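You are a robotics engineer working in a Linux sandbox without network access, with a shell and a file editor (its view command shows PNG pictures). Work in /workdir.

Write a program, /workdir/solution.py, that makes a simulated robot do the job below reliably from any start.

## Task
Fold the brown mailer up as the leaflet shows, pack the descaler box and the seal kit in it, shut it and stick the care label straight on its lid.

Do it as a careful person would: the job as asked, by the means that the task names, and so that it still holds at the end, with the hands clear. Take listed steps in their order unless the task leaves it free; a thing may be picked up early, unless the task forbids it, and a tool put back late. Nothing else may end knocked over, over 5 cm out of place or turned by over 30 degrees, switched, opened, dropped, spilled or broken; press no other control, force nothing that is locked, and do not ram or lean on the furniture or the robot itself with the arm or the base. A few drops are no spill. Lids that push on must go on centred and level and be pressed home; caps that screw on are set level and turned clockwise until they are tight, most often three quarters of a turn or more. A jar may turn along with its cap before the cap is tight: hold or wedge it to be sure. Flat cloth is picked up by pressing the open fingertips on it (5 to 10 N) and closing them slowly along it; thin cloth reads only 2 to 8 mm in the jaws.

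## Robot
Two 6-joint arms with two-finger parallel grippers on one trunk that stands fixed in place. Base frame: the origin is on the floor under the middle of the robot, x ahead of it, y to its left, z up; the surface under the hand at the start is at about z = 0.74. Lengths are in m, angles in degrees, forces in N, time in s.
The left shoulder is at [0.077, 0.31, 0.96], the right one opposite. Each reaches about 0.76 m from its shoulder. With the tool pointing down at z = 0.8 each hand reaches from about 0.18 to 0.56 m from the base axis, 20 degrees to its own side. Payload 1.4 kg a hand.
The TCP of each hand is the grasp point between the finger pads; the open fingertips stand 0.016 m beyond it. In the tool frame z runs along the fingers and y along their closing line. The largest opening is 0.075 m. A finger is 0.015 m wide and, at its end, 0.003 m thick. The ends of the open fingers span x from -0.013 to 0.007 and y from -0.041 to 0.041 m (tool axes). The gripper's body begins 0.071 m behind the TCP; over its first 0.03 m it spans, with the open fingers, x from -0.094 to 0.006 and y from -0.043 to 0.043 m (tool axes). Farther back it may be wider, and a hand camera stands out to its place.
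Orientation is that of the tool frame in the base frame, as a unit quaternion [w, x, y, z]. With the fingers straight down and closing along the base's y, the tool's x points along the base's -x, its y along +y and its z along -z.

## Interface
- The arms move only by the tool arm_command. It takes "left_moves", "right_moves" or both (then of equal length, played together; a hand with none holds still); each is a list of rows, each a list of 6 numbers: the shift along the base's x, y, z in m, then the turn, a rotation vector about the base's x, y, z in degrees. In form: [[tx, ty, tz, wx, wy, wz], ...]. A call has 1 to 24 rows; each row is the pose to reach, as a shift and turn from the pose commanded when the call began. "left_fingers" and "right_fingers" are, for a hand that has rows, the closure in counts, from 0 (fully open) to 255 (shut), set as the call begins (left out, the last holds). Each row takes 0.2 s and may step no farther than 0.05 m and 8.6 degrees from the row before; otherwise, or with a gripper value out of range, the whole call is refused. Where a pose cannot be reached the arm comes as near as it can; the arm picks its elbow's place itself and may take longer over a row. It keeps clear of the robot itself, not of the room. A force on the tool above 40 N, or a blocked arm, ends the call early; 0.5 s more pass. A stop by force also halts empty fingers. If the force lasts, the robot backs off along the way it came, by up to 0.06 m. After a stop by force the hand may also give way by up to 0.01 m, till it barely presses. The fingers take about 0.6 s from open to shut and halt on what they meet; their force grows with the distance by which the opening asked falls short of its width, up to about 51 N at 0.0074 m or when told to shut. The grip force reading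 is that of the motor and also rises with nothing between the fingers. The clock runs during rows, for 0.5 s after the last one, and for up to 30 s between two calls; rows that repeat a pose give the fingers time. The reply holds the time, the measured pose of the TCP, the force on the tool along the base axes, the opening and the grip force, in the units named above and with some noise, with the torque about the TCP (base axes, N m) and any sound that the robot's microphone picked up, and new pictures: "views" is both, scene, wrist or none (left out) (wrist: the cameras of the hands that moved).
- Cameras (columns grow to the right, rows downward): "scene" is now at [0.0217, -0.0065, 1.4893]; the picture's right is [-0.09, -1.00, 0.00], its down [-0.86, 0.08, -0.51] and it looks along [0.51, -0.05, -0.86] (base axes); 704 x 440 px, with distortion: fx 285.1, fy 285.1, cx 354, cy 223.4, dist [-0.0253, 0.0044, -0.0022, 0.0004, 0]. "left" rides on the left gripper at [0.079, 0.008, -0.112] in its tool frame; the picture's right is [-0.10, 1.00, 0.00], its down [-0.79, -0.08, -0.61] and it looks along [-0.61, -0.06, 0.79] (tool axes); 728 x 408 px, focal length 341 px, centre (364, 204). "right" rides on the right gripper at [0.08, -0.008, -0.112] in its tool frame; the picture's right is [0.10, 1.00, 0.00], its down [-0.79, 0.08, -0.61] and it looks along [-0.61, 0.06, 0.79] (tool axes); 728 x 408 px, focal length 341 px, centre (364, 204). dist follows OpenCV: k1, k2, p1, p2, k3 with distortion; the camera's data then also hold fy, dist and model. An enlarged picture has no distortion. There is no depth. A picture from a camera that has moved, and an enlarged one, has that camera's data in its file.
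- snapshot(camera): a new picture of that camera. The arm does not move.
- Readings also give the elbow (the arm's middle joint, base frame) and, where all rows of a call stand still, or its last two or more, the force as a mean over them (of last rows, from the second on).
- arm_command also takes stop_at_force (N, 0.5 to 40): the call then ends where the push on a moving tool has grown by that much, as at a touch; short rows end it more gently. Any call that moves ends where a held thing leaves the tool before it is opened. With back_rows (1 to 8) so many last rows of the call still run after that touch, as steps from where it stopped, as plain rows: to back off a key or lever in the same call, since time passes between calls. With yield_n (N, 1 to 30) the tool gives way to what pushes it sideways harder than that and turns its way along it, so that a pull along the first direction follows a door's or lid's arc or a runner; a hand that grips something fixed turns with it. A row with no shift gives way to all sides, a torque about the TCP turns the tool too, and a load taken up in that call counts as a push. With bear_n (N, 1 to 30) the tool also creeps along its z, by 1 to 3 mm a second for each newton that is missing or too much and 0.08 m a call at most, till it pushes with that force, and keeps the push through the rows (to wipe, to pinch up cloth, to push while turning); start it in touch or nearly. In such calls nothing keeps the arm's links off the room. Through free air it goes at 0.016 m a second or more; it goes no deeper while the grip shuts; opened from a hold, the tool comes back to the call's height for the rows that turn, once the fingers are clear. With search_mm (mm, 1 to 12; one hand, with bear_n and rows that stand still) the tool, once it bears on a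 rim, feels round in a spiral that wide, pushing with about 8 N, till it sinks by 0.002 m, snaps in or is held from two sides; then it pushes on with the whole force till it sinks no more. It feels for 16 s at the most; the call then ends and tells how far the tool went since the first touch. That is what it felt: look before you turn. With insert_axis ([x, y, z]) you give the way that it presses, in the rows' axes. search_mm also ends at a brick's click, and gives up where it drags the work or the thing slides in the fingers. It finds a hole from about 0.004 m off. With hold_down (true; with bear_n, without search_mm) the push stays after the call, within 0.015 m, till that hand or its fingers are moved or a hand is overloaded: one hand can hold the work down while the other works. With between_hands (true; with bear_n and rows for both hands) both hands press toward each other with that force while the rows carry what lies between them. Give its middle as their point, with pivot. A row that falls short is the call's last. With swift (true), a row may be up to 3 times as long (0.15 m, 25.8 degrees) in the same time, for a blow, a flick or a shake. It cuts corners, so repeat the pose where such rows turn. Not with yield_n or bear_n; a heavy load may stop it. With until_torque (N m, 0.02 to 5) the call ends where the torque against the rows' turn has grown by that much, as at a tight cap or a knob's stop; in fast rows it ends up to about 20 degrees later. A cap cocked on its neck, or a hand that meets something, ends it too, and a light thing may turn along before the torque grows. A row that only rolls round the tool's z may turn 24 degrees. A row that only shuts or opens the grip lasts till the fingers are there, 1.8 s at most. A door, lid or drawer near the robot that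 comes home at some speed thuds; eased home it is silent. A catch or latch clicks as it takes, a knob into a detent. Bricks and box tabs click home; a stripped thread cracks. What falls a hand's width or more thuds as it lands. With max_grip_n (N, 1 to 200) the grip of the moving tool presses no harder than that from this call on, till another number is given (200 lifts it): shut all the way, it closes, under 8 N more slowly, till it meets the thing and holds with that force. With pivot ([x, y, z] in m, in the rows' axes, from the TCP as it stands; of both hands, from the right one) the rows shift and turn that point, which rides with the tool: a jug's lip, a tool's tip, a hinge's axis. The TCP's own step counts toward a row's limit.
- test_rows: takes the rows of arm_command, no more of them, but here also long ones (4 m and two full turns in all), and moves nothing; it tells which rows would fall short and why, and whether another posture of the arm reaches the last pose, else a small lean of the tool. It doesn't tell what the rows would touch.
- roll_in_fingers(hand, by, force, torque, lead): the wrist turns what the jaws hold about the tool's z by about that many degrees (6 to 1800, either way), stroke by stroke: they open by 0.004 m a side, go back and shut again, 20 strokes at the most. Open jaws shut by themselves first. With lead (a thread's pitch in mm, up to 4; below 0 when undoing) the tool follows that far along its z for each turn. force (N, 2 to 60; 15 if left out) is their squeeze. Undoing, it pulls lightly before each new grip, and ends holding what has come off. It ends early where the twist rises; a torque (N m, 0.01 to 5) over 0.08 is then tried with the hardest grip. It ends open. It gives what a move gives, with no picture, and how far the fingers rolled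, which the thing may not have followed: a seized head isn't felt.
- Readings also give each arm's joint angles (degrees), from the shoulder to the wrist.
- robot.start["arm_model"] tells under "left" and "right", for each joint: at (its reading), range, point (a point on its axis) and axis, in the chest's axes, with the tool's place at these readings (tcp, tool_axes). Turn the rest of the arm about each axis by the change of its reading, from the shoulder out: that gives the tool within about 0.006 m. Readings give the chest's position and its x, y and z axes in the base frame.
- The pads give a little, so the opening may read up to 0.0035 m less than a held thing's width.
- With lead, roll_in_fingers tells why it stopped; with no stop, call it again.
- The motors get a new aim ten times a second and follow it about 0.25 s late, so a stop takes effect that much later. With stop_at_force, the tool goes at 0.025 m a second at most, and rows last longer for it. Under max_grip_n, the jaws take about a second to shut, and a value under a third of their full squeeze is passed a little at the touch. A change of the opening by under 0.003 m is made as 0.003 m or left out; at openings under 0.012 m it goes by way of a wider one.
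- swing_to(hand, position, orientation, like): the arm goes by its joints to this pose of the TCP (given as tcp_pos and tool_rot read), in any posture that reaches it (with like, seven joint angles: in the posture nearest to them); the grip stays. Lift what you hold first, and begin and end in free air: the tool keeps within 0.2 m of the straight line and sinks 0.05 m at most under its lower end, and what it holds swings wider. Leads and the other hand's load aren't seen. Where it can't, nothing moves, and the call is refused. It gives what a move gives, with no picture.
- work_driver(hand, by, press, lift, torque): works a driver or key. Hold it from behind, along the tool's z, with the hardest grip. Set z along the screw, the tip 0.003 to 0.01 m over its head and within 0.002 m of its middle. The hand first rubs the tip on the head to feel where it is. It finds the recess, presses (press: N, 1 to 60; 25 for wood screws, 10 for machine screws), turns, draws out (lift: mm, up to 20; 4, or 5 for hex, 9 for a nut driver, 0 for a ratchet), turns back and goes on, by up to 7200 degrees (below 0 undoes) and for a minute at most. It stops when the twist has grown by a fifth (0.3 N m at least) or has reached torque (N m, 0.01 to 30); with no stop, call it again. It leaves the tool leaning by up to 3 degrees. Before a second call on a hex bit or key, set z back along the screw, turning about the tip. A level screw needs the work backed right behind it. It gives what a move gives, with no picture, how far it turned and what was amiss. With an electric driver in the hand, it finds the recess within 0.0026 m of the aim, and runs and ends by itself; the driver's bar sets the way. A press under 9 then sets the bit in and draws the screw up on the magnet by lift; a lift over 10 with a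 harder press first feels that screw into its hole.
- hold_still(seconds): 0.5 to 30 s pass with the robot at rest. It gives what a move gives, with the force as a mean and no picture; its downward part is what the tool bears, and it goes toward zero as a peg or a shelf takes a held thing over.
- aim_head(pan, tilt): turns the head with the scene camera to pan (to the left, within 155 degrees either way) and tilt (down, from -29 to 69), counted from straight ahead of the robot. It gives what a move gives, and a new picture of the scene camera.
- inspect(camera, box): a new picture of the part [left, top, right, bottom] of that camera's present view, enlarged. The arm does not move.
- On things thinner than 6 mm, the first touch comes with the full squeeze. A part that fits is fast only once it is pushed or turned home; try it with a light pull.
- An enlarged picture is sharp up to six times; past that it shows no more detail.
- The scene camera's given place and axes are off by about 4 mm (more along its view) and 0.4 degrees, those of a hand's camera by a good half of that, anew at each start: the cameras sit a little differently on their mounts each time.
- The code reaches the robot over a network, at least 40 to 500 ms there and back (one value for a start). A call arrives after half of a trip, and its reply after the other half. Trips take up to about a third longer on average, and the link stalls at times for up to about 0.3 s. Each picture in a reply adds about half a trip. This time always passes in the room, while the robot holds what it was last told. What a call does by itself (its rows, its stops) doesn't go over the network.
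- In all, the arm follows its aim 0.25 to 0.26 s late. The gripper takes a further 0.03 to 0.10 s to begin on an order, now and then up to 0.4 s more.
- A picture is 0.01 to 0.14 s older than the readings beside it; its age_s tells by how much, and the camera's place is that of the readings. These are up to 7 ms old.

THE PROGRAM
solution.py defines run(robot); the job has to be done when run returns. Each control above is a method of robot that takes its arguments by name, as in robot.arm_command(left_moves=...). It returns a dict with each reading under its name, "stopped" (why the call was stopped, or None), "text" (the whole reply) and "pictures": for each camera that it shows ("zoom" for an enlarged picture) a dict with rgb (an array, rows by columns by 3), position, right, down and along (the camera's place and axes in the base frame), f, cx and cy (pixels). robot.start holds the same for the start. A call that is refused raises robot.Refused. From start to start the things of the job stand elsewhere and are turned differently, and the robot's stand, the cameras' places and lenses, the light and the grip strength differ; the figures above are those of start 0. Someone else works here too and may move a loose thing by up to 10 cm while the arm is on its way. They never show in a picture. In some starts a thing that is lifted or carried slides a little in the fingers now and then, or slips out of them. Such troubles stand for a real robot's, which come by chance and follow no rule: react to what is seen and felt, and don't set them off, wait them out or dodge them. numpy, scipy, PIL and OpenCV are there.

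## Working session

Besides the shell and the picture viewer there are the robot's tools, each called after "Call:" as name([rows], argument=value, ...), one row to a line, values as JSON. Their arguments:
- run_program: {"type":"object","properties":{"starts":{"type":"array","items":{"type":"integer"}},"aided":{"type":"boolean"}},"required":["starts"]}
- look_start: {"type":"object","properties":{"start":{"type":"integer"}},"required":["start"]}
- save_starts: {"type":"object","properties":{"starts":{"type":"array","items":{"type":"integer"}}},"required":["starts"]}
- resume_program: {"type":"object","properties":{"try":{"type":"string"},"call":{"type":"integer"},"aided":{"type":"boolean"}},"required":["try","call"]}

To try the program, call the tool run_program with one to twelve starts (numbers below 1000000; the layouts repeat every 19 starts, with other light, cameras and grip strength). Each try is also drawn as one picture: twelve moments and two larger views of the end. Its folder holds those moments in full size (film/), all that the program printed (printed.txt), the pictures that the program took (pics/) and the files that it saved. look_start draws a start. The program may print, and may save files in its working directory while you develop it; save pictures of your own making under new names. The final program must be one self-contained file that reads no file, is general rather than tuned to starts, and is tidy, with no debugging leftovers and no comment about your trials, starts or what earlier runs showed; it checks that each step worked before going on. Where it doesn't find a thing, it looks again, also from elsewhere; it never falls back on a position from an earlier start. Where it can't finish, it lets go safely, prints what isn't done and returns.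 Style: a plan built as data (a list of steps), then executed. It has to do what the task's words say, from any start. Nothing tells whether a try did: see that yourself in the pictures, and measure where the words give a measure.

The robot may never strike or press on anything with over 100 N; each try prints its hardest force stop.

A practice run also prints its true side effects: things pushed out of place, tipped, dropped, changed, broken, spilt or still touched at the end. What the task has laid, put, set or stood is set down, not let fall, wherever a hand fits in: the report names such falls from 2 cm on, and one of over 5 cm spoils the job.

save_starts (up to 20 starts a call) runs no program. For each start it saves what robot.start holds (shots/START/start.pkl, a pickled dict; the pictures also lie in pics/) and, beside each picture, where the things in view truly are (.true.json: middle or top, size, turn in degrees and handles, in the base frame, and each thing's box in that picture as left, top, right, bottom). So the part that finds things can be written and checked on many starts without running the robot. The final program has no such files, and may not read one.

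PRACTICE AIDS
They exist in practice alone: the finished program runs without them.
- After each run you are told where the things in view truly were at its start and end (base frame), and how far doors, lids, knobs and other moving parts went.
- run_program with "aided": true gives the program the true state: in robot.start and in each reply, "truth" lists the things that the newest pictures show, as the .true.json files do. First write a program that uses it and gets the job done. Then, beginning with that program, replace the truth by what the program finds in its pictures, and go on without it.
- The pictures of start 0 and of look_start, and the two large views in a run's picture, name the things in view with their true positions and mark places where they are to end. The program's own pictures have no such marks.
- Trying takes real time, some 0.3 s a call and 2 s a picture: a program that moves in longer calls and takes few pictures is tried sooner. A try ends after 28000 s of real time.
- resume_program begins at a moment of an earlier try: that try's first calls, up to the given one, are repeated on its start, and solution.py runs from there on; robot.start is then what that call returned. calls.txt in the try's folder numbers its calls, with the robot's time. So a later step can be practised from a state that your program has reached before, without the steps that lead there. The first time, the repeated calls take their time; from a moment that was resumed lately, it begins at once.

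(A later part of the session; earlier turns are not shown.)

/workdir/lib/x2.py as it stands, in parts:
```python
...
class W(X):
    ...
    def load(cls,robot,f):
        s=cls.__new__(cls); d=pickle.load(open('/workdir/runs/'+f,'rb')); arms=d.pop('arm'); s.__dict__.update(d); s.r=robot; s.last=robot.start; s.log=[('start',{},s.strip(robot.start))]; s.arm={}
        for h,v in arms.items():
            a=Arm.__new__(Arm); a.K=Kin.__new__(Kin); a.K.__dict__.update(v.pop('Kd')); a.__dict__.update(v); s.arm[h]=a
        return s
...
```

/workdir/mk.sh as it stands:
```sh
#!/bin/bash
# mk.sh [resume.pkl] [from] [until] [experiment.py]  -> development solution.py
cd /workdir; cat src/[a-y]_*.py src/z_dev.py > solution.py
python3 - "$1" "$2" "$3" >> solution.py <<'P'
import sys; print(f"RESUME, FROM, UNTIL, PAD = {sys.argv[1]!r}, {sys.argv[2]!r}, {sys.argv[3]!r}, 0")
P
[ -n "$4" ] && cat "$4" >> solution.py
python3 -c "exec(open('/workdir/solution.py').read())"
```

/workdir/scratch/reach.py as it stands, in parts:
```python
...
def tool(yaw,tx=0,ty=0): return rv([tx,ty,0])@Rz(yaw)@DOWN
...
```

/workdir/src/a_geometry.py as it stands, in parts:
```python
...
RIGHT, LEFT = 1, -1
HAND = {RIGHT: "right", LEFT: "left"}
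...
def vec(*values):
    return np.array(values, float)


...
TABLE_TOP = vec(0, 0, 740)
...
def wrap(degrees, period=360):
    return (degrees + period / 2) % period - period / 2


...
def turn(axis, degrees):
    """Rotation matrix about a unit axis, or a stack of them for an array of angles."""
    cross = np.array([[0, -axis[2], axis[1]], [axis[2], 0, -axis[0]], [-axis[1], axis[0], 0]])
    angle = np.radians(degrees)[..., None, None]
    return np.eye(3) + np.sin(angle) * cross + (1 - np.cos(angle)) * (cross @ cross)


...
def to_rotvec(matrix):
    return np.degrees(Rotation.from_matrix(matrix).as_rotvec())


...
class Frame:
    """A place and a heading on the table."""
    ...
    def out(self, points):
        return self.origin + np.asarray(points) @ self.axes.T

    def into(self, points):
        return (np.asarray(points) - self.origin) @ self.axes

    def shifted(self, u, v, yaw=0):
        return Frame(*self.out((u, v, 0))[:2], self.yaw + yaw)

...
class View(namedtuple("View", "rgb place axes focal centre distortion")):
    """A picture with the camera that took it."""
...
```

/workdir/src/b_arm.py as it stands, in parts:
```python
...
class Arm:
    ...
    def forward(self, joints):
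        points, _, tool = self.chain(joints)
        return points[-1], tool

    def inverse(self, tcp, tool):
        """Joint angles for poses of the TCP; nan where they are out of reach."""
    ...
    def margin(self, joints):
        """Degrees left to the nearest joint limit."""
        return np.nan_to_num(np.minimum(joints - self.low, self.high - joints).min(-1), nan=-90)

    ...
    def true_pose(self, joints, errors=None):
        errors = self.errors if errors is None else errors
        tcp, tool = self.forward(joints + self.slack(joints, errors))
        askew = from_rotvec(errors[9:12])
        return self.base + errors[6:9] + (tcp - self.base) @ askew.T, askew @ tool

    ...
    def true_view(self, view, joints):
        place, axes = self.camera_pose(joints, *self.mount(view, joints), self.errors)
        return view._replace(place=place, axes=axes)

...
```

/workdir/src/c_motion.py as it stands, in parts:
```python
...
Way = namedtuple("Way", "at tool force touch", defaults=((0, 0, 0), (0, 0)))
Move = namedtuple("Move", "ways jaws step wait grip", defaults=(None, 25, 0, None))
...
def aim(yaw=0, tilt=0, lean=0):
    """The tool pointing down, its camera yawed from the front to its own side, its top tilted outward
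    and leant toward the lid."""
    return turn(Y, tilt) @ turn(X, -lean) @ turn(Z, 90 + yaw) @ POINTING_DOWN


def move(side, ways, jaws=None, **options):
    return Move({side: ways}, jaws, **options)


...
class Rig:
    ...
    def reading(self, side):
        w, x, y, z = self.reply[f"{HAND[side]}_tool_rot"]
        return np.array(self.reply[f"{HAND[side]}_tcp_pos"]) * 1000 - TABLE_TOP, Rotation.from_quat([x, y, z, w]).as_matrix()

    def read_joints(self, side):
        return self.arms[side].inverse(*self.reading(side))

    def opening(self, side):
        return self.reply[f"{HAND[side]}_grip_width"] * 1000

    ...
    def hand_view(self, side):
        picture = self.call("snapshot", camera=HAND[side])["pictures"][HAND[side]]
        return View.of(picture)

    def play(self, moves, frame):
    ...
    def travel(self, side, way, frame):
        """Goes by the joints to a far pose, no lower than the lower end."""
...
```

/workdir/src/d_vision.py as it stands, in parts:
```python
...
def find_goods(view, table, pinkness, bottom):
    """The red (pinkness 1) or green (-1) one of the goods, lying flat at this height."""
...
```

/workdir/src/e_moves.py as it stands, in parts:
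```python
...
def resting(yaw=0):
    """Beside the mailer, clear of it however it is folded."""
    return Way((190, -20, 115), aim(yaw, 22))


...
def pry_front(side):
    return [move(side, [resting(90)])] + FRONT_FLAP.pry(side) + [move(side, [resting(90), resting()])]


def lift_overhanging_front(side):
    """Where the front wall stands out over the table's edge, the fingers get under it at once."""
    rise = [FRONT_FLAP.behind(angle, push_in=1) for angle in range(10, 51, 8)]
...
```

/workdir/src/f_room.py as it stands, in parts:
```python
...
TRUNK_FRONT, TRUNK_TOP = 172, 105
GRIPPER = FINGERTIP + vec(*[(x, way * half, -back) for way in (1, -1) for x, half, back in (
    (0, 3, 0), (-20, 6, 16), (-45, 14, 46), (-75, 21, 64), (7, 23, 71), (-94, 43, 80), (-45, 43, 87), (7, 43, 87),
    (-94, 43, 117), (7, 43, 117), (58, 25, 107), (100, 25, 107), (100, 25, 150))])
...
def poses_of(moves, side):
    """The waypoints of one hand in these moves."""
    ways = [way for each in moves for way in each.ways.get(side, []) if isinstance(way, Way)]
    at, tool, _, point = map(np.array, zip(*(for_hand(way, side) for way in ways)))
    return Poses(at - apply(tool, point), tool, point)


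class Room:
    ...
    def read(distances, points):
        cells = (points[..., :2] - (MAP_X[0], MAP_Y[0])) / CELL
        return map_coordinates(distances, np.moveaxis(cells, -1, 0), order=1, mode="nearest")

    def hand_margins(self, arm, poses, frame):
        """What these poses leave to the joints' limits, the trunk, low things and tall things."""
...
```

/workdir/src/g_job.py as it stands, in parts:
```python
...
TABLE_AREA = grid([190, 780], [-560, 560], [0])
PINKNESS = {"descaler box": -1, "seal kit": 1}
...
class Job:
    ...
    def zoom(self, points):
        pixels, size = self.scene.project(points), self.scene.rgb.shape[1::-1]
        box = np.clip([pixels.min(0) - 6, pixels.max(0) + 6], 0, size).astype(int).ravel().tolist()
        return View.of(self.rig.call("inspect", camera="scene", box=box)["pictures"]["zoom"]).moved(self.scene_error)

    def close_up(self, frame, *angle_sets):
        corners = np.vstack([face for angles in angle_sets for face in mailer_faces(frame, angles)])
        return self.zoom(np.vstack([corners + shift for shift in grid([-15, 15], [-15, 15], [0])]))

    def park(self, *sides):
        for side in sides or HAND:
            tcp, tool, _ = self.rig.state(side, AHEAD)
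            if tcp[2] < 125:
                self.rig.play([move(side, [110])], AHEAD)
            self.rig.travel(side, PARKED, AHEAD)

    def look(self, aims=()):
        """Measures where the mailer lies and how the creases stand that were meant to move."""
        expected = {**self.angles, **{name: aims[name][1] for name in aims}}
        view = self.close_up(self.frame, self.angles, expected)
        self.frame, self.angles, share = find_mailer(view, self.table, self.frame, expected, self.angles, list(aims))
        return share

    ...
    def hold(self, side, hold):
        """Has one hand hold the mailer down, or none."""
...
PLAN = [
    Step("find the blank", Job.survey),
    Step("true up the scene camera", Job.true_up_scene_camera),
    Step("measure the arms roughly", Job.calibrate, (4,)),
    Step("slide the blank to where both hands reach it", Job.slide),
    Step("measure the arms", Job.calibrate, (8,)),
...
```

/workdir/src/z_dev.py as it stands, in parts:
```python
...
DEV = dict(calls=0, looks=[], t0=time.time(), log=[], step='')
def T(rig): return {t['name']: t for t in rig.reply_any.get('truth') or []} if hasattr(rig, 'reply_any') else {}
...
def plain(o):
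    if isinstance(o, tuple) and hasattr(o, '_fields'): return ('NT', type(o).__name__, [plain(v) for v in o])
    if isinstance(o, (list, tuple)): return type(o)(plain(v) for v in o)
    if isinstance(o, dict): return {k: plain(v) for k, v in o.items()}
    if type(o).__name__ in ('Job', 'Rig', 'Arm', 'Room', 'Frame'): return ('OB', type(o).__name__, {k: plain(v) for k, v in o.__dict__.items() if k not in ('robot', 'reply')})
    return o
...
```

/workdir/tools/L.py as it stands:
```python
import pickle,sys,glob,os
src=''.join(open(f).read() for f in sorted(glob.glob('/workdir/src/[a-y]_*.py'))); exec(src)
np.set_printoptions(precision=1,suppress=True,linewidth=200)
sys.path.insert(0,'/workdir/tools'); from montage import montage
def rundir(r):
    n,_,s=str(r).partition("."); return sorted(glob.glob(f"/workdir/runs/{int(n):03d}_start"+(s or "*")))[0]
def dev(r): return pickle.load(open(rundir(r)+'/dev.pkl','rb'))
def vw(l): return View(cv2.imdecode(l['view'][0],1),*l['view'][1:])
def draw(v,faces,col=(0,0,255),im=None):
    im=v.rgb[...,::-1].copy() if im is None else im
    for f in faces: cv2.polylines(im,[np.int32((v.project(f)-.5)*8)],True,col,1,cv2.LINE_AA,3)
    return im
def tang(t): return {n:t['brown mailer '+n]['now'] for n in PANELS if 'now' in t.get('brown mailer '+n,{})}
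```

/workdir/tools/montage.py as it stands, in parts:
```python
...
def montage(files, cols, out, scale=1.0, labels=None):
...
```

```bash
cd /workdir && cat > exp/n2.py <<'E'
def ltool(roll,az,t): return turn(X,-t)@turn(Z,az)@np.c_[[roll,0,0],[0,0,-roll],[0,1,0]]
def probe(job,side,ways,frame):
    rig=job.rig; arm=rig.arms[side]; p=poses_of([move(side,ways)],side); tcp,tool=frame.out(p.tcp),frame.axes@p.tool
    J=arm.inverse(tcp,tool); m=arm.margin(J).min(); body=tcp[:,None]+GRIPPER@tool.transpose(0,2,1); tr=np.maximum(body[...,0]-TRUNK_FRONT,body[...,2]-TRUNK_TOP).min()
    if m<0: return f'J{m:.0f}'
    q0=rig.read_joints(side); Q=np.vstack([np.linspace(q0,J[0],12)[1:],J[1:]]); P,R=arm.forward(Q); P[:10,2]=np.maximum(P[:10,2],P[10,2]); t0,r0=rig.reading(side)
    rows=[[*map(float,(a-t0)/1000),*map(float,to_rotvec(b@r0.T))] for a,b in zip(P,R)]
    r=rig.robot.test_rows(**{HAND[side]+'_moves':rows}); txt=r['text']
    return f'j{m:.0f} t{tr:.0f} '+txt.replace('\n',' ')[:230]
def experiment(job):
    for (x,y,yaw) in((295,-404,-91),(321,-427,-99),(308,-315,-71),(313,-463,-55),(389,-364,-62)):
        for roll,az,t in((-1,0,33),(-1,15,33),(-1,30,33),(-1,15,40)):
            R=ltool(roll,az,t); print(x,y,roll,az,t,probe(job,RIGHT,[Way(p,R) for p in((0,-45,130),(0,-38,82),(0,-10,78),(0,-25,140))],Frame(x,y,yaw)))
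    for l in(-33,-26,-20): print('g18',l,probe(job,LEFT,[Way((0,0,z),aim(0,0,l)) for z in(110,60,16)],Frame(270,285,54-90)))
E
./mk.sh "" "" "" exp/n2.py
```

```text
(no output)
```

Call:
run_program(starts=[0])

```text
start 0: the program ran to its end; ended at 9 s after 22 calls; force stops 0; side effects: none; picture: runs/072_start0/film.png
truly, at the start (base frame, m): brown mailer middle [0.326, -0.061, 0.741], turned -56.0 degrees; descaler box middle [0.409, 0.203, 0.757], turned -75.0 degrees; brown mailer inside top [0.329, -0.058, 0.742], turned -56.0 degrees; seal kit middle [0.489, 0.228, 0.757], turned -70.0 degrees; care label middle [0.295, -0.404, 0.815], turned -91.0 degrees; brown mailer front wall middle [0.264, -0.102, 0.741], turned to 0.0 degrees (shut 90.0, open 0.0); brown mailer right front ear middle [0.32, -0.183, 0.741], turned to -0.0 degrees (shut 90.0, open 0.0); brown mailer right outer wall middle [0.387, -0.152, 0.741], turned to -0.0 degrees (shut 90.0, open 0.0); brown mailer right wall top middle [0.405, -0.178, 0.741], turned to -0.0 degrees (shut 90.0, open 0.0); brown mailer right inner wall middle [0.422, -0.203, 0.741], turned to -0.0 degrees (shut 90.0, open 0.0); brown mailer right back ear middle [0.441, -0.101, 0.741], turned to 0.0 degrees (shut 90.0, open 0.0); brown mailer back wall middle [0.388, -0.019, 0.741], turned to -0.0 degrees (shut 90.0, open 0.0); brown mailer left front ear middle [0.21, -0.02, 0.741], turned to -0.0 degrees (shut 90.0, open 0.0); brown mailer left outer wall middle [0.264, 0.03, 0.741], turned to -0.0 degrees (shut 90.0, open 0.0); brown mailer left back ear middle [0.331, 0.062, 0.741], turned to 0.0 degrees (shut 90.0, open 0.0); brown mailer left wall top middle [0.247, 0.056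, 0.741], turned to -0.0 degrees (shut 90.0, open 0.0)
truly, at the end (base frame, m): brown mailer middle [0.326, -0.061, 0.741], turned -56.0 degrees; descaler box middle [0.409, 0.203, 0.757], turned -75.0 degrees; brown mailer inside top [0.329, -0.058, 0.742], turned -56.0 degrees; seal kit middle [0.489, 0.228, 0.757], turned -70.0 degrees; care label middle [0.295, -0.404, 0.815], turned -91.0 degrees; brown mailer front wall middle [0.264, -0.102, 0.741], turned to 0.0 degrees (shut 90.0, open 0.0); brown mailer right front ear middle [0.32, -0.183, 0.741], turned to -0.0 degrees (shut 90.0, open 0.0); brown mailer right outer wall middle [0.387, -0.152, 0.741], turned to -0.0 degrees (shut 90.0, open 0.0); brown mailer right wall top middle [0.405, -0.178, 0.741], turned to -0.0 degrees (shut 90.0, open 0.0); brown mailer right inner wall middle [0.422, -0.203, 0.741], turned to -0.0 degrees (shut 90.0, open 0.0); brown mailer right back ear middle [0.441, -0.101, 0.741], turned to 0.0 degrees (shut 90.0, open 0.0); brown mailer back wall middle [0.388, -0.019, 0.741], turned to -0.0 degrees (shut 90.0, open 0.0); brown mailer left front ear middle [0.21, -0.02, 0.741], turned to -0.0 degrees (shut 90.0, open 0.0); brown mailer left outer wall middle [0.264, 0.03, 0.741], turned to -0.0 degrees (shut 90.0, open 0.0); brown mailer left back ear middle [0.331, 0.062, 0.741], turned to 0.0 degrees (shut 90.0, open 0.0); brown mailer left wall top middle [0.247, 0.056, 0.741], turned to -0.0 degrees (shut 90.0, open 0.0)
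truly, parts that move: brown mailer front wall turns from 90 (shut) to 0 (open) degrees: 0 at the start, 0 to 0 on the way, 0 at the end; brown mailer right front ear turns from 90 (shut) to 0 (open) degrees: -0 at the start, -0 to -0 on the way, -0 at the end; brown mailer right outer wall turns from 90 (shut) to 0 (open) degrees: -0 at the start, -0 to -0 on the way, -0 at the end; brown mailer right wall top turns from 90 (shut) to 0 (open) degrees: -0 at the start, -0 to -0 on the way, -0 at the end; brown mailer right inner wall turns from 90 (shut) to 0 (open) degrees: -0 at the start, -0 to -0 on the way, -0 at the end; brown mailer right back ear turns from 90 (shut) to 0 (open) degrees: 0 at the start, 0 to 0 on the way, 0 at the end; brown mailer back wall turns from 90 (shut) to 0 (open) degrees: -0 at the start, -0 to -0 on the way, -0 at the end; brown mailer left front ear turns from 90 (shut) to 0 (open) degrees: -0 at the start, -0 to -0 on the way, -0 at the end
295 -404 -1 0 33 j4 t-12 right hand would fall short: row 11, 12, 13, 14 (row 11: the arm would meet the robot's body; short by 0.007 m and 3.0 degrees; another posture of the arm reaches the last pose)
295 -404 -1 15 33 j21 t-11 right hand would fall short: row 11, 12, 13, 14 (row 11: the arm would meet the robot's body; short by 0.008 m and 4.0 degrees; another posture of the arm reaches the last pose)
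295 -404 -1 30 33 j27 t-5 right hand would fall short: row 11 (row 11: the arm would meet the robot's body; short by 0.003 m and 2.0 degrees; another posture of the arm reaches the last pose)
295 -404 -1 15 40 j23 t-1 right hand would fall short: row 12, 13 (row 12: the arm would meet the robot's body; short by 0.044 m and 0.0 degrees; another posture of the arm reaches the last pose)
321 -427 -1 0 33 j1 t4 every row is in reach
321 -427 -1 15 33 j17 t-4 every row is in reach
321 -427 -1 30 33 j26 t-2 every row is in reach
321 -427 -1 15 40 j20 t1 every row is in reach
308 -315 -1 0 33 j2 t5 right hand would fall short: row 11 (row 11: the arm would meet the robot's body; short by 0.012 m and 7.0 degrees; another posture of the arm reaches the last pose)
308 -315 -1 15 33 j20 t3 right hand would fall short: row 11 (row 11: the arm would meet the robot's body; short by 0.01 m and 7.0 degrees; another posture of the arm reaches the last pose)
308 -315 -1 30 33 j28 t12 every row is in reach
308 -315 -1 15 40 j22 t17 right hand would fall short: row 11 (row 11: the arm would meet the robot's body; short by 0.003 m and 2.0 degrees; another posture of the arm reaches the last pose)
313 -463 -1 0 33 j26 t6 every row is in reach
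313 -463 -1 15 33 j5 t20 every row is in reach
313 -463 -1 30 33 J-13
313 -463 -1 15 40 j10 t29 every row is in reach
389 -364 -1 0 33 j31 t38 every row is in reach
389 -364 -1 15 33 j30 t43 every row is in reach
389 -364 -1 30 33 j19 t50 every row is in reach
389 -364 -1 15 40 j36 t50 every row is in reach
g18 -33 j17 t-18 left hand would fall short: row 13 (row 13: the arm would meet the robot's body; short by 0.041 m and 0.0 degrees; no clear posture reaches the last pose from here; it does with the tool turned by [-12.0, 9.0, 0.0] degrees about t
g18 -26 j19 t-3 every row is in reach
g18 -20 j21 t1 every row is in reach

 DONE calls 0 real 4 sim 0.0 clicks 0
```

```bash
cd /workdir && cat > exp/n2.py <<'E'
def ltool(roll,az,t): return turn(X,-t)@turn(Z,az)@np.c_[[roll,0,0],[0,0,-roll],[0,1,0]]
def probe(job,side,ways,frame):
    rig=job.rig; arm=rig.arms[side]; p=poses_of([move(side,ways)],side); tcp,tool=frame.out(p.tcp),frame.axes@p.tool
    J=arm.inverse(tcp,tool); m=arm.margin(J).min(); body=tcp[:,None]+GRIPPER@tool.transpose(0,2,1); tr=np.maximum(body[...,0]-TRUNK_FRONT,body[...,2]-TRUNK_TOP).min()
    if m<0: return f'J{m:.0f}'
    q0=rig.read_joints(side); Q=np.vstack([np.linspace(q0,J[0],12)[1:],J[1:]]); P,R=arm.forward(Q); P[:10,2]=np.maximum(P[:10,2],P[10,2]); t0,r0=rig.reading(side)
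    rows=[[*map(float,(a-t0)/1000),*map(float,to_rotvec(b@r0.T))] for a,b in zip(P,R)]
    r=rig.robot.test_rows(**{HAND[side]+'_moves':rows}); txt=r['text']; bad=re.search(r'short: row ([\d, ]+)',txt)
    return f'j{m:.0f}t{tr:.0f}'+('['+bad[1].replace(' ','')+']' if bad else ' OK')
def experiment(job):
    for (x,y,yaw) in((295,-404,-91),(308,-315,-71),(313,-463,-55)):
        for roll,t in((-1,33),(-1,40),(-1,47),(1,33),(1,45)):
            print(x,y,roll,t,*[f'{az}:'+probe(job,RIGHT,[Way(p,ltool(roll,az,t)) for p in((0,-15,140),(0,-33,100),(0,-33,82),(0,-10,78),(0,-15,120))],Frame(x,y,yaw)) for az in(-45,-30,0,15,30,45,60)])
E
./mk.sh "" "" "" exp/n2.py
```

```text
(no output)
```

Call:
run_program(starts=[0])

```text
start 0: the program ran to its end; ended at 17 s after 41 calls; force stops 0; side effects: none; picture: runs/073_start0/film.png
truly, at the start (base frame, m): brown mailer middle [0.326, -0.061, 0.741], turned -56.0 degrees; descaler box middle [0.409, 0.203, 0.757], turned -75.0 degrees; brown mailer inside top [0.329, -0.058, 0.742], turned -56.0 degrees; seal kit middle [0.489, 0.228, 0.757], turned -70.0 degrees; care label middle [0.295, -0.404, 0.815], turned -91.0 degrees; brown mailer front wall middle [0.264, -0.102, 0.741], turned to 0.0 degrees (shut 90.0, open 0.0); brown mailer right front ear middle [0.32, -0.183, 0.741], turned to -0.0 degrees (shut 90.0, open 0.0); brown mailer right outer wall middle [0.387, -0.152, 0.741], turned to -0.0 degrees (shut 90.0, open 0.0); brown mailer right wall top middle [0.405, -0.178, 0.741], turned to -0.0 degrees (shut 90.0, open 0.0); brown mailer right inner wall middle [0.422, -0.203, 0.741], turned to -0.0 degrees (shut 90.0, open 0.0); brown mailer right back ear middle [0.441,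 -0.101, 0.741], turned to 0.0 degrees (shut 90.0, open 0.0); brown mailer back wall middle [0.388, -0.019, 0.741], turned to -0.0 degrees (shut 90.0, open 0.0); brown mailer left front ear middle [0.21, -0.02, 0.741], turned to -0.0 degrees (shut 90.0, open 0.0); brown mailer left outer wall middle [0.264, 0.03, 0.741], turned to -0.0 degrees (shut 90.0, open 0.0); brown mailer left back ear middle [0.331, 0.062, 0.741], turned to 0.0 degrees (shut 90.0, open 0.0); brown mailer left wall top middle [0.247, 0.056, 0.741], turned to -0.0 degrees (shut 90.0, open 0.0)
truly, at the end (base frame, m): brown mailer middle [0.326, -0.061, 0.741], turned -56.0 degrees; descaler box middle [0.409, 0.203, 0.757], turned -75.0 degrees; brown mailer inside top [0.329, -0.058, 0.742], turned -56.0 degrees; seal kit middle [0.489, 0.228, 0.757], turned -70.0 degrees; care label middle [0.295, -0.404, 0.815], turned -91.0 degrees; brown mailer front wall middle [0.264, -0.102, 0.741], turned to 0.0 degrees (shut 90.0, open 0.0); brown mailer right front ear middle [0.32, -0.183, 0.741], turned to -0.0 degrees (shut 90.0, open 0.0); brown mailer right outer wall middle [0.387, -0.152, 0.741], turned to -0.0 degrees (shut 90.0, open 0.0); brown mailer right wall top middle [0.405, -0.178, 0.741], turned to -0.0 degrees (shut 90.0, open 0.0); brown mailer right inner wall middle [0.422, -0.203, 0.741], turned to -0.0 degrees (shut 90.0, open 0.0); brown mailer right back ear middle [0.441, -0.101, 0.741], turned to 0.0 degrees (shut 90.0, open 0.0); brown mailer back wall middle [0.388, -0.019, 0.741], turned to -0.0 degrees (shut 90.0, open 0.0); brown mailer left front ear middle [0.21, -0.02, 0.741], turned to -0.0 degrees (shut 90.0, open 0.0); brown mailer left outer wall middle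 [0.264, 0.03, 0.741], turned to -0.0 degrees (shut 90.0, open 0.0); brown mailer left back ear middle [0.331, 0.062, 0.741], turned to 0.0 degrees (shut 90.0, open 0.0); brown mailer left wall top middle [0.247, 0.056, 0.741], turned to -0.0 degrees (shut 90.0, open 0.0)
truly, parts that move: brown mailer front wall turns from 90 (shut) to 0 (open) degrees: 0 at the start, 0 to 0 on the way, 0 at the end; brown mailer right front ear turns from 90 (shut) to 0 (open) degrees: -0 at the start, -0 to -0 on the way, -0 at the end; brown mailer right outer wall turns from 90 (shut) to 0 (open) degrees: -0 at the start, -0 to -0 on the way, -0 at the end; brown mailer right wall top turns from 90 (shut) to 0 (open) degrees: -0 at the start, -0 to -0 on the way, -0 at the end; brown mailer right inner wall turns from 90 (shut) to 0 (open) degrees: -0 at the start, -0 to -0 on the way, -0 at the end; brown mailer right back ear turns from 90 (shut) to 0 (open) degrees: 0 at the start, 0 to 0 on the way, 0 at the end; brown mailer back wall turns from 90 (shut) to 0 (open) degrees: -0 at the start, -0 to -0 on the way, -0 at the end; brown mailer left front ear turns from 90 (shut) to 0 (open) degrees: -0 at the start, -0 to -0 on the way, -0 at the end
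295 -404 -1 33 -45:J-90 -30:J-90 0:j4t-7[12,13] 15:j21t-10[12,13] 30:j27t-2 OK 45:j18t-8 OK 60:J-3
295 -404 -1 40 -45:J-18 -30:J-15 0:j7t-1[12,13] 15:j23t-1[12,13] 30:j33t1 OK 45:j19t0 OK 60:J-1
295 -404 -1 47 -45:J-10 -30:J-9 0:j10t6[12,13] 15:j25t8[12,13] 30:j38t5 OK 45:j20t12 OK 60:j0t13 OK
295 -404 1 33 -45:J-1 -30:J-38 0:J-18 15:J-41 30:J-61 45:J-36 60:J-21
295 -404 1 45 -45:j4t9 OK -30:J-8 0:J-7 15:J-28 30:J-56 45:J-54 60:J-37
308 -315 -1 33 -45:J-81 -30:J-90 0:j2t5 OK 15:j20t3 OK 30:j28t17 OK 45:j18t20 OK 60:J-2
308 -315 -1 40 -45:J-17 -30:J-16 0:j6t13 OK 15:j22t18 OK 30:j33t20 OK 45:j19t33 OK 60:j0t35 OK
308 -315 -1 47 -45:J-11 -30:J-10 0:j9t17 OK 15:j24t25 OK 30:j39t25 OK 45:j20t44 OK 60:j1t41 OK
308 -315 1 33 -45:J-0 -30:J-39 0:J-90 15:J-45 30:J-60 45:J-35 60:J-20
308 -315 1 45 -45:j5t9[13] -30:J-8 0:J-8 15:J-30 30:J-58 45:J-53 60:J-37
313 -463 -1 33 -45:j4t-23[12,13,14] -30:j19t-7[13,14] 0:j32t10 OK 15:j9t20 OK 30:J-11 45:J-29 60:J-90
313 -463 -1 40 -45:j4t-19[12,13,14] -30:j19t-6[13,14] 0:j35t19 OK 15:j13t30 OK 30:J-7 45:J-26 60:J-90
313 -463 -1 47 -45:j4t-14[12,13] -30:j20t-5[13,14] 0:j36t33 OK 15:j16t38 OK 30:J-4 45:J-23 60:J-90
313 -463 1 33 -45:J-52 -30:J-39 0:J-41 15:J-26 30:J-17 45:J-22 60:J-36
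313 -463 1 45 -45:J-32 -30:J-41 0:J-53 15:J-40 30:J-32 45:J-26 60:J-34

 DONE calls 0 real 8 sim 0.0 clicks 0
```

```bash
cd /workdir && cat >> src/e_moves.py <<'E'
def over_goods(z, lean=-33):
    return Way((0, 0, z), aim(0, 0, lean))


def take_goods(side, bottom, lean):
    """In a frame on the goods whose v runs along them."""
    return [move(side, [over_goods(40, lean)], 66),
            move(side, [over_goods(bottom + 8, lean)], step=8),
            move(side, [over_goods(bottom + 8, lean)], 0, wait=5, grip=15),
            move(side, [over_goods(30, lean), over_goods(100, lean)])]


def over_tray(u, v, z, push=0):
    return Way((u, v, z), aim(0, 0, -33), -push * Z)


def bring_goods(side, u):
    return [move(side, [over_tray(170, -30, 100), over_tray(u, -25, 100)])]


def put_goods(side, u):
    return [move(side, [over_tray(u, 2, 80)]),
            move(side, [over_tray(u, 2, 14), over_tray(u, 2, 9.5), over_tray(u, 2, 9, 1)], step=8),
            move(side, [over_tray(u, 2, 9.5)], 55, wait=2, grip=200),
            move(side, [over_tray(u, 2, 30), over_tray(u, -15, 100), over_tray(170, -30, 110), resting()])]


def carrying(start, goal):
    """Both hands take the shut mailer between them and slide it to another place; in its frame at the start."""
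    shift, turning = start.into(goal.origin), wrap(goal.yaw - start.yaw)

    def at(side, share, u, z, push=0):
        turned = turn(Z, side * turning * share)
        return Way(share * shift * (side, 1, 0) + turned @ (u, 0, z), turn(Z, side * turning * share / 2) @ aim(0, 26, -18),
                   -push * turned @ X)

    stages = ([(0, 115, 90), (0, 95, 28)], [(0, 83, 28), (0, 83, 28, 4)], [(share, 83, 28, 4) for share in np.linspace(0, 1, 9)],
              [(1, 86, 28), (1, 100, 30), (1, 120, 95)])
    return [Move({side: [at(side, *each) for each in stage] for side in HAND}, 0, step)
            for stage, step in zip(stages, (25, 5, 15, 15))]


LABEL_ON_LID = vec(8, 0, 60)


class LabelGrip(namedtuple("LabelGrip", "swing slope")):
    """The right hand comes at the label's front edge sloping down, and swung to the left."""

    def way(self, at, v, z):
        return Way(at + vec(0, v, z), turn(X, -self.slope) @ turn(Z, self.swing) @ aim(-90, 0, -90))

    def approach(self, at):
        return [move(RIGHT, [self.way(at, -15, 65), self.way(at, -35, 25)], 22)]

    def peel(self, at):
        return [move(RIGHT, [self.way(at, -35, 7)]),
                move(RIGHT, [self.way(at, -10, 0)], step=6),
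                move(RIGHT, [self.way(at, -10, 1)], 0, wait=4),
                move(RIGHT, [self.way(at, -12, 11), self.way(at, -14, 21), self.way(at, -15, 65)], step=5)]

    def lay(self, at):
        """The left hand pins the label to the lid while the gluey right finger is drawn out from under it."""
        def pin(u, z, push=0):
            return Way((u - at[0], at[1] + 8, at[2] + z), aim(90, 35, 10), -push * Z)

        return [Move({RIGHT: [self.way(at, -10, 70)], LEFT: [pin(120, 70)]}, 0),
                move(RIGHT, [self.way(at, -6, 18)], step=10),
                move(RIGHT, [self.way(at, -11, 2)], step=3, wait=2),
                move(LEFT, [pin(22, 30), pin(22, 8)]),
                move(LEFT, [pin(22, 1), pin(22, 1, 10)], step=4),
                move(RIGHT, [self.way(at, -9, 8)], 12, wait=2),
                move(RIGHT, [self.way(at, -35, 8)], step=3),
                move(RIGHT, [self.way(at, -40, 40), self.way(at, -20, 70)], step=8),
                move(LEFT, [pin(22, 2), pin(22, 30), pin(150, 70)])]


def press_label(side, spots):
    def dab(u, v):
        return [Way((side * u, v, z), aim(0, 15, -15), -push * Z) for z, push in ((66, 0), (60.5, 4), (60.5, 4), (66, 0))]

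    return ([move(side, [dab(*spots[0])[0]._replace(at=vec(side * spots[0][0], spots[0][1], 90))], 0)]
            + [move(side, [way for spot in spots for way in dab(*spot)], step=12), move(side, [110, resting()])])


E
python3 - <<'E'
import re
p='/workdir/src/e_moves.py'; s=open(p).read()
s=s.replace("            move(side, [resting(90), resting()])]\n\n\n\ndef over_goods","            move(side, [resting(90), resting()])]\n\n\ndef over_goods")
open(p,'w').write(s)
E
grep -n -B4 "def over_goods" src/e_moves.py
cat > exp/n3.py <<'E'
def tr(job,*names):
    t=T(job.rig); return ' '.join(f"{n[:4]} {job.frame.into(np.array(t[n]['centre'])*1000-TABLE_TOP).round()} y{wrap(t[n]['yaw']-job.frame.yaw):.0f} t{t[n]['tilt']}" for n in names if n in t)
def keep(job,tag,side=None):
    v=job.rig.arms[side].true_view(job.rig.hand_view(side),job.rig.read_joints(side)) if side else job.close_up(job.frame,job.angles)
    a=job.rig.arms[side or 1]; pickle.dump(dict(view=tuple(v),truth=T(job.rig),frame=job.frame.pose,table=job.table,pose=a.true_pose(job.rig.read_joints(side or 1))),open(f'k_{tag}.pkl','wb'))
    print(' #',DEV['calls'],tag,tr(job,'seal kit','descaler box','care label'),'w',round(job.rig.opening(-1),1),round(job.rig.opening(1),1))
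def dump(job,tag): pickle.dump((tag,DEV['calls'],plain(job)),open(f"{tag}_{DEV['calls']}.pkl",'wb'))
def experiment(job):
    rig=job.rig; job.hold(RIGHT,None); arm=rig.arms[LEFT]
    for (name,pk),u in zip(PINKNESS.items(),(-28,28)):
        job.park(LEFT); g,sh=find_goods(job.zoom(TABLE_AREA),job.table,pk,8); print(name,g.pose,sh)
        f=max((g.shifted(0,0,w) for w in(90,-90)),key=lambda f:job.room.hand_margins(arm,poses_of(take_goods(LEFT,8,-33),LEFT),f)[:2].min())
        rig.travel(LEFT,over_goods(100),f); rig.play([move(LEFT,[over_goods(100)],66)],f); keep(job,name[:4]+'_over',LEFT)
        rig.play(take_goods(LEFT,8,-33),f); keep(job,name[:4]+'_held',LEFT)
        rig.play(bring_goods(LEFT,u),job.frame); keep(job,name[:4]+'_tray',LEFT)
        rig.play(put_goods(LEFT,u),job.frame); keep(job,name[:4]+'_in'); job.look()
    dump(job,'packed')
    for s in PLAN[-4:]: s.action(job,*s.arguments)
    job.hold(LEFT,None); dump(job,'shut')
E
./mk.sh 069_start14/s20_280.pkl "" "" exp/n3.py; grep -c . runs/069_start14/calls.txt; tail -3 runs/069_start14/calls.txt
```

```text
324-            move(side, [on_lid(90, 3, 0), on_lid(70, 3, 0), 110], step=5),
325-            move(side, [resting(90), resting()])]
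326-
327-
328:def over_goods(z, lean=-33):
324
322 824.9 s arm_command
323 830.0 s arm_command
324 830.1 s inspect
```

Call:
resume_program(try="069_start14", call=280, aided=true)

```text
start 14: the program ran to its end; ended at 879 s after 78 calls; force stops 0; side effects: none; picture: runs/074_start14/film.png
truly, at the start (base frame, m): brown mailer middle [0.319, -0.082, 0.741], turned -91.0 degrees; descaler box middle [0.352, 0.183, 0.757], turned -109.0 degrees; brown mailer inside top [0.323, -0.082, 0.742], turned -91.0 degrees; seal kit middle [0.433, 0.159, 0.757], turned -104.0 degrees; care label middle [0.389, -0.513, 0.815], turned -55.0 degrees; brown mailer right inner wall middle [0.316, -0.253, 0.741], turned to -0.0 degrees (shut 90.0, open 0.0); brown mailer right wall top middle [0.316, -0.223, 0.741], turned to -0.0 degrees (shut 90.0, open 0.0); brown mailer right outer wall middle [0.317, -0.192, 0.741], turned to -0.0 degrees (shut 90.0, open 0.0); brown mailer right front ear middle [0.244, -0.178, 0.741], turned to -0.0 degrees (shut 90.0, open 0.0); brown mailer right back ear middle [0.39, -0.181, 0.741], turned to 0.0 degrees (shut 90.0, open 0.0); trim ring middle [0.481, 0.39, 0.758], turned -90.0 degrees; trim ring middle [0.481, 0.32, 0.758], turned -90.0 degrees; brown mailer right lid wing middle [0.467, -0.178, 0.741], turned to 0.0 degrees (shut 90.0, open 0.0); brown mailer front wall middle [0.245, -0.08, 0.741], turned to 0.0 degrees (shut 90.0, open 0.0); brown mailer back wall middle [0.394, -0.083, 0.741], turned to -0.0 degrees (shut 90.0, open 0.0); panel dial middle [0.529, 0.39, 0.756], turned -90.0 degrees
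truly, at the end (base frame, m): brown mailer middle [0.37, -0.12, 0.741], turned -97.0 degrees; descaler box middle [0.363, -0.153, 0.751], turned -5.0 degrees; seal kit middle [0.368, -0.092, 0.751], turned -9.0 degrees; care label middle [0.389, -0.513, 0.815], turned -55.0 degrees; brown mailer left wall top middle [0.379, -0.042, 0.799], turned to 91.8 degrees (shut 90.0, open 0.0); brown mailer right wall top middle [0.36, -0.199, 0.799], turned to 89.3 degrees (shut 90.0, open 0.0); brown mailer left lid wing middle [0.376, -0.051, 0.785], turned to 98.0 degrees (shut 90.0, open 0.0); brown mailer right lid wing middle [0.36, -0.189, 0.785], turned to 97.9 degrees (shut 90.0, open 0.0); brown mailer right outer wall middle [0.36, -0.201, 0.77], turned to 89.5 degrees (shut 90.0, open 0.0); brown mailer left outer wall middle [0.379, -0.04, 0.77], turned to 89.5 degrees (shut 90.0, open 0.0); brown mailer right front ear middle [0.334, -0.195, 0.768], turned to 90.0 degrees (shut 90.0, open 0.0); brown mailer left front ear middle [0.353, -0.039, 0.768], turned to 89.4 degrees (shut 90.0, open 0.0); brown mailer right inner wall middle [0.361, -0.196, 0.771], turned to 90.0 degrees (shut 90.0, open 0.0); brown mailer left inner wall middle [0.379, -0.045, 0.771], turned to 87.5 degrees (shut 90.0, open 0.0); care set board middle [0.392, 0.171, 0.744], turned -107.0 degrees; brown mailer lid middle [0.372, -0.121, 0.806], turned to 81.3 degrees (shut 90.0, open 0.0)
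truly, parts that move: brown mailer right inner wall turns from 90 (shut) to 0 (open) degrees: -0 at the start, -0 to 108.2 on the way, 90 at the end; brown mailer right wall top turns from 90 (shut) to 0 (open) degrees: -0 at the start, -0 to 102.6 on the way, 89.3 at the end; brown mailer right outer wall turns from 90 (shut) to 0 (open) degrees: -0 at the start, -0.1 to 90.5 on the way, 89.5 at the end; brown mailer right front ear turns from 90 (shut) to 0 (open) degrees: -0 at the start, -42.7 to 170.6 on the way, 90 at the end; brown mailer right back ear turns from 90 (shut) to 0 (open) degrees: 0 at the start, -33.6 to 168.8 on the way, 89.8 at the end; brown mailer right lid wing turns from 90 (shut) to 0 (open) degrees: 0 at the start, -37.5 to 172 on the way, 97.9 at the end; brown mailer front wall turns from 90 (shut) to 0 (open) degrees: 0 at the start, 0 to 156.9 on the way, 89.6 at the end; brown mailer back wall turns from 90 (shut) to 0 (open) degrees: -0 at the start, -0 to 154.5 on the way, 89.7 at the end
  #282 [ 371.6 -120.1  -96.9] e[-1.4 -0.1  0.1] s0.65 rfe=95/89 lfe=95/89
descaler box [352.1 178.4  67.9] 0.6580645161290323
 # 287 desc_over seal [-284.   27.   17.] y-7 t0 desc [-299.  -56.   17.] y-12 t0 care [388.  65.  75.] y42 t0 w 65.9 25.3
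 # 292 desc_held seal [-284.   27.   17.] y-7 t0 desc [-299.  -55.  103.] y-13 t0 care [388.  65.  75.] y42 t0 w 48.2 25.3
 # 295 desc_tray seal [-284.   27.   17.] y-7 t0 desc [ 25. -33. 101.] y92 t1 care [388.  65.  75.] y42 t0 w 48.2 25.3
 # 300 desc_in seal [-284.   27.   17.] y-7 t0 desc [28. -6. 11.] y92 t0 care [388.  65.  75.] y42 t0 w 54.9 25.3
  #301 [ 367.9 -121.   -96.6] e[-2.1  0.   0.4] s0.59 rfe=95/89 lfe=95/89
seal kit [432.3 154.8  77.7] 0.5838509316770186
 # 306 seal_over seal [-286.   32.   17.] y-7 t0 desc [27. -3. 11.] y92 t0 care [387.  66.  75.] y42 t0 w 65.9 25.3
 # 311 seal_held seal [-285.   35.  100.] y-7 t0 desc [27. -3. 11.] y92 t0 care [387.  66.  75.] y42 t0 w 47.5 25.3
 # 313 seal_tray seal [-30. -32. 101.] y88 t1 desc [27. -3. 11.] y92 t0 care [387.  66.  75.] y42 t0 w 47.5 25.3
 # 318 seal_in seal [-30.  -3.  11.] y87 t0 desc [31. -2. 11.] y92 t0 care [387.  66.  75.] y42 t0 w 55.4 25.3
  #319 [ 366.9 -120.1  -97.4] e[-2.1 -0.1  0.6] s0.54 rfe=95/89 lfe=95/89
  #321 [ 366.5 -119.8  -98. ] e[-2.5  0.2 -0. ] s0.43 fw=84/90 rfe=95/90
  #327 [ 367.5 -118.8  -96.5] e[-0.5  0.2 -0.5] s0.57 fw=84/90 lid=3/-2 rfe=95/90 llw=98/98
  #330 [ 367.5 -118.9  -96.4] e[-1.5  0.1 -0.4] s0.55 fw=84/90 lfe=95/90
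  #336 [ 367.9 -119.6  -96.6] e[-1.1 -0.6  0.4] s0.50 fw=84/90 lid=3/-2 rlw=96/98 lfe=95/90
  #346 [ 368.3 -120.   -96.7] e[-0.7  0.   0.3] s0.51 fw=84/90 lid=2/-1 tf=44/45
  #356 [ 368.1 -120.4  -96.8] e[-1.9 -0.4  0.2] s0.49 fw=84/90 lid=90/81 tf=90/97
  #358 [ 368.2 -120.4  -96.8] e[-1.8 -0.4  0.2] s0.60 rfe=95/90 lfe=95/89

 DONE calls 358 real 322 sim 878.5 clicks 2
```

```bash
cd /workdir && cat > tools/vk.py <<'E'
# vk.py run tag...: kept views with the true goods/label drawn
exec(open('/workdir/tools/L.py').read())
def kept(r,tag):
    k=pickle.load(open(f'{rundir(r)}/k_{tag}.pkl','rb')); k['view']=View(*k['view']); return k
if __name__=='__main__':
    ims=[draw(kept(sys.argv[1],t)['view'],[]) for t in sys.argv[2:]]
    montage(ims,2,'/workdir/scratch/m.png',.8,sys.argv[2:])
E
python3 tools/vk.py 74 desc_over desc_held desc_tray seal_over seal_tray seal_in
```

```text
(no output)
```

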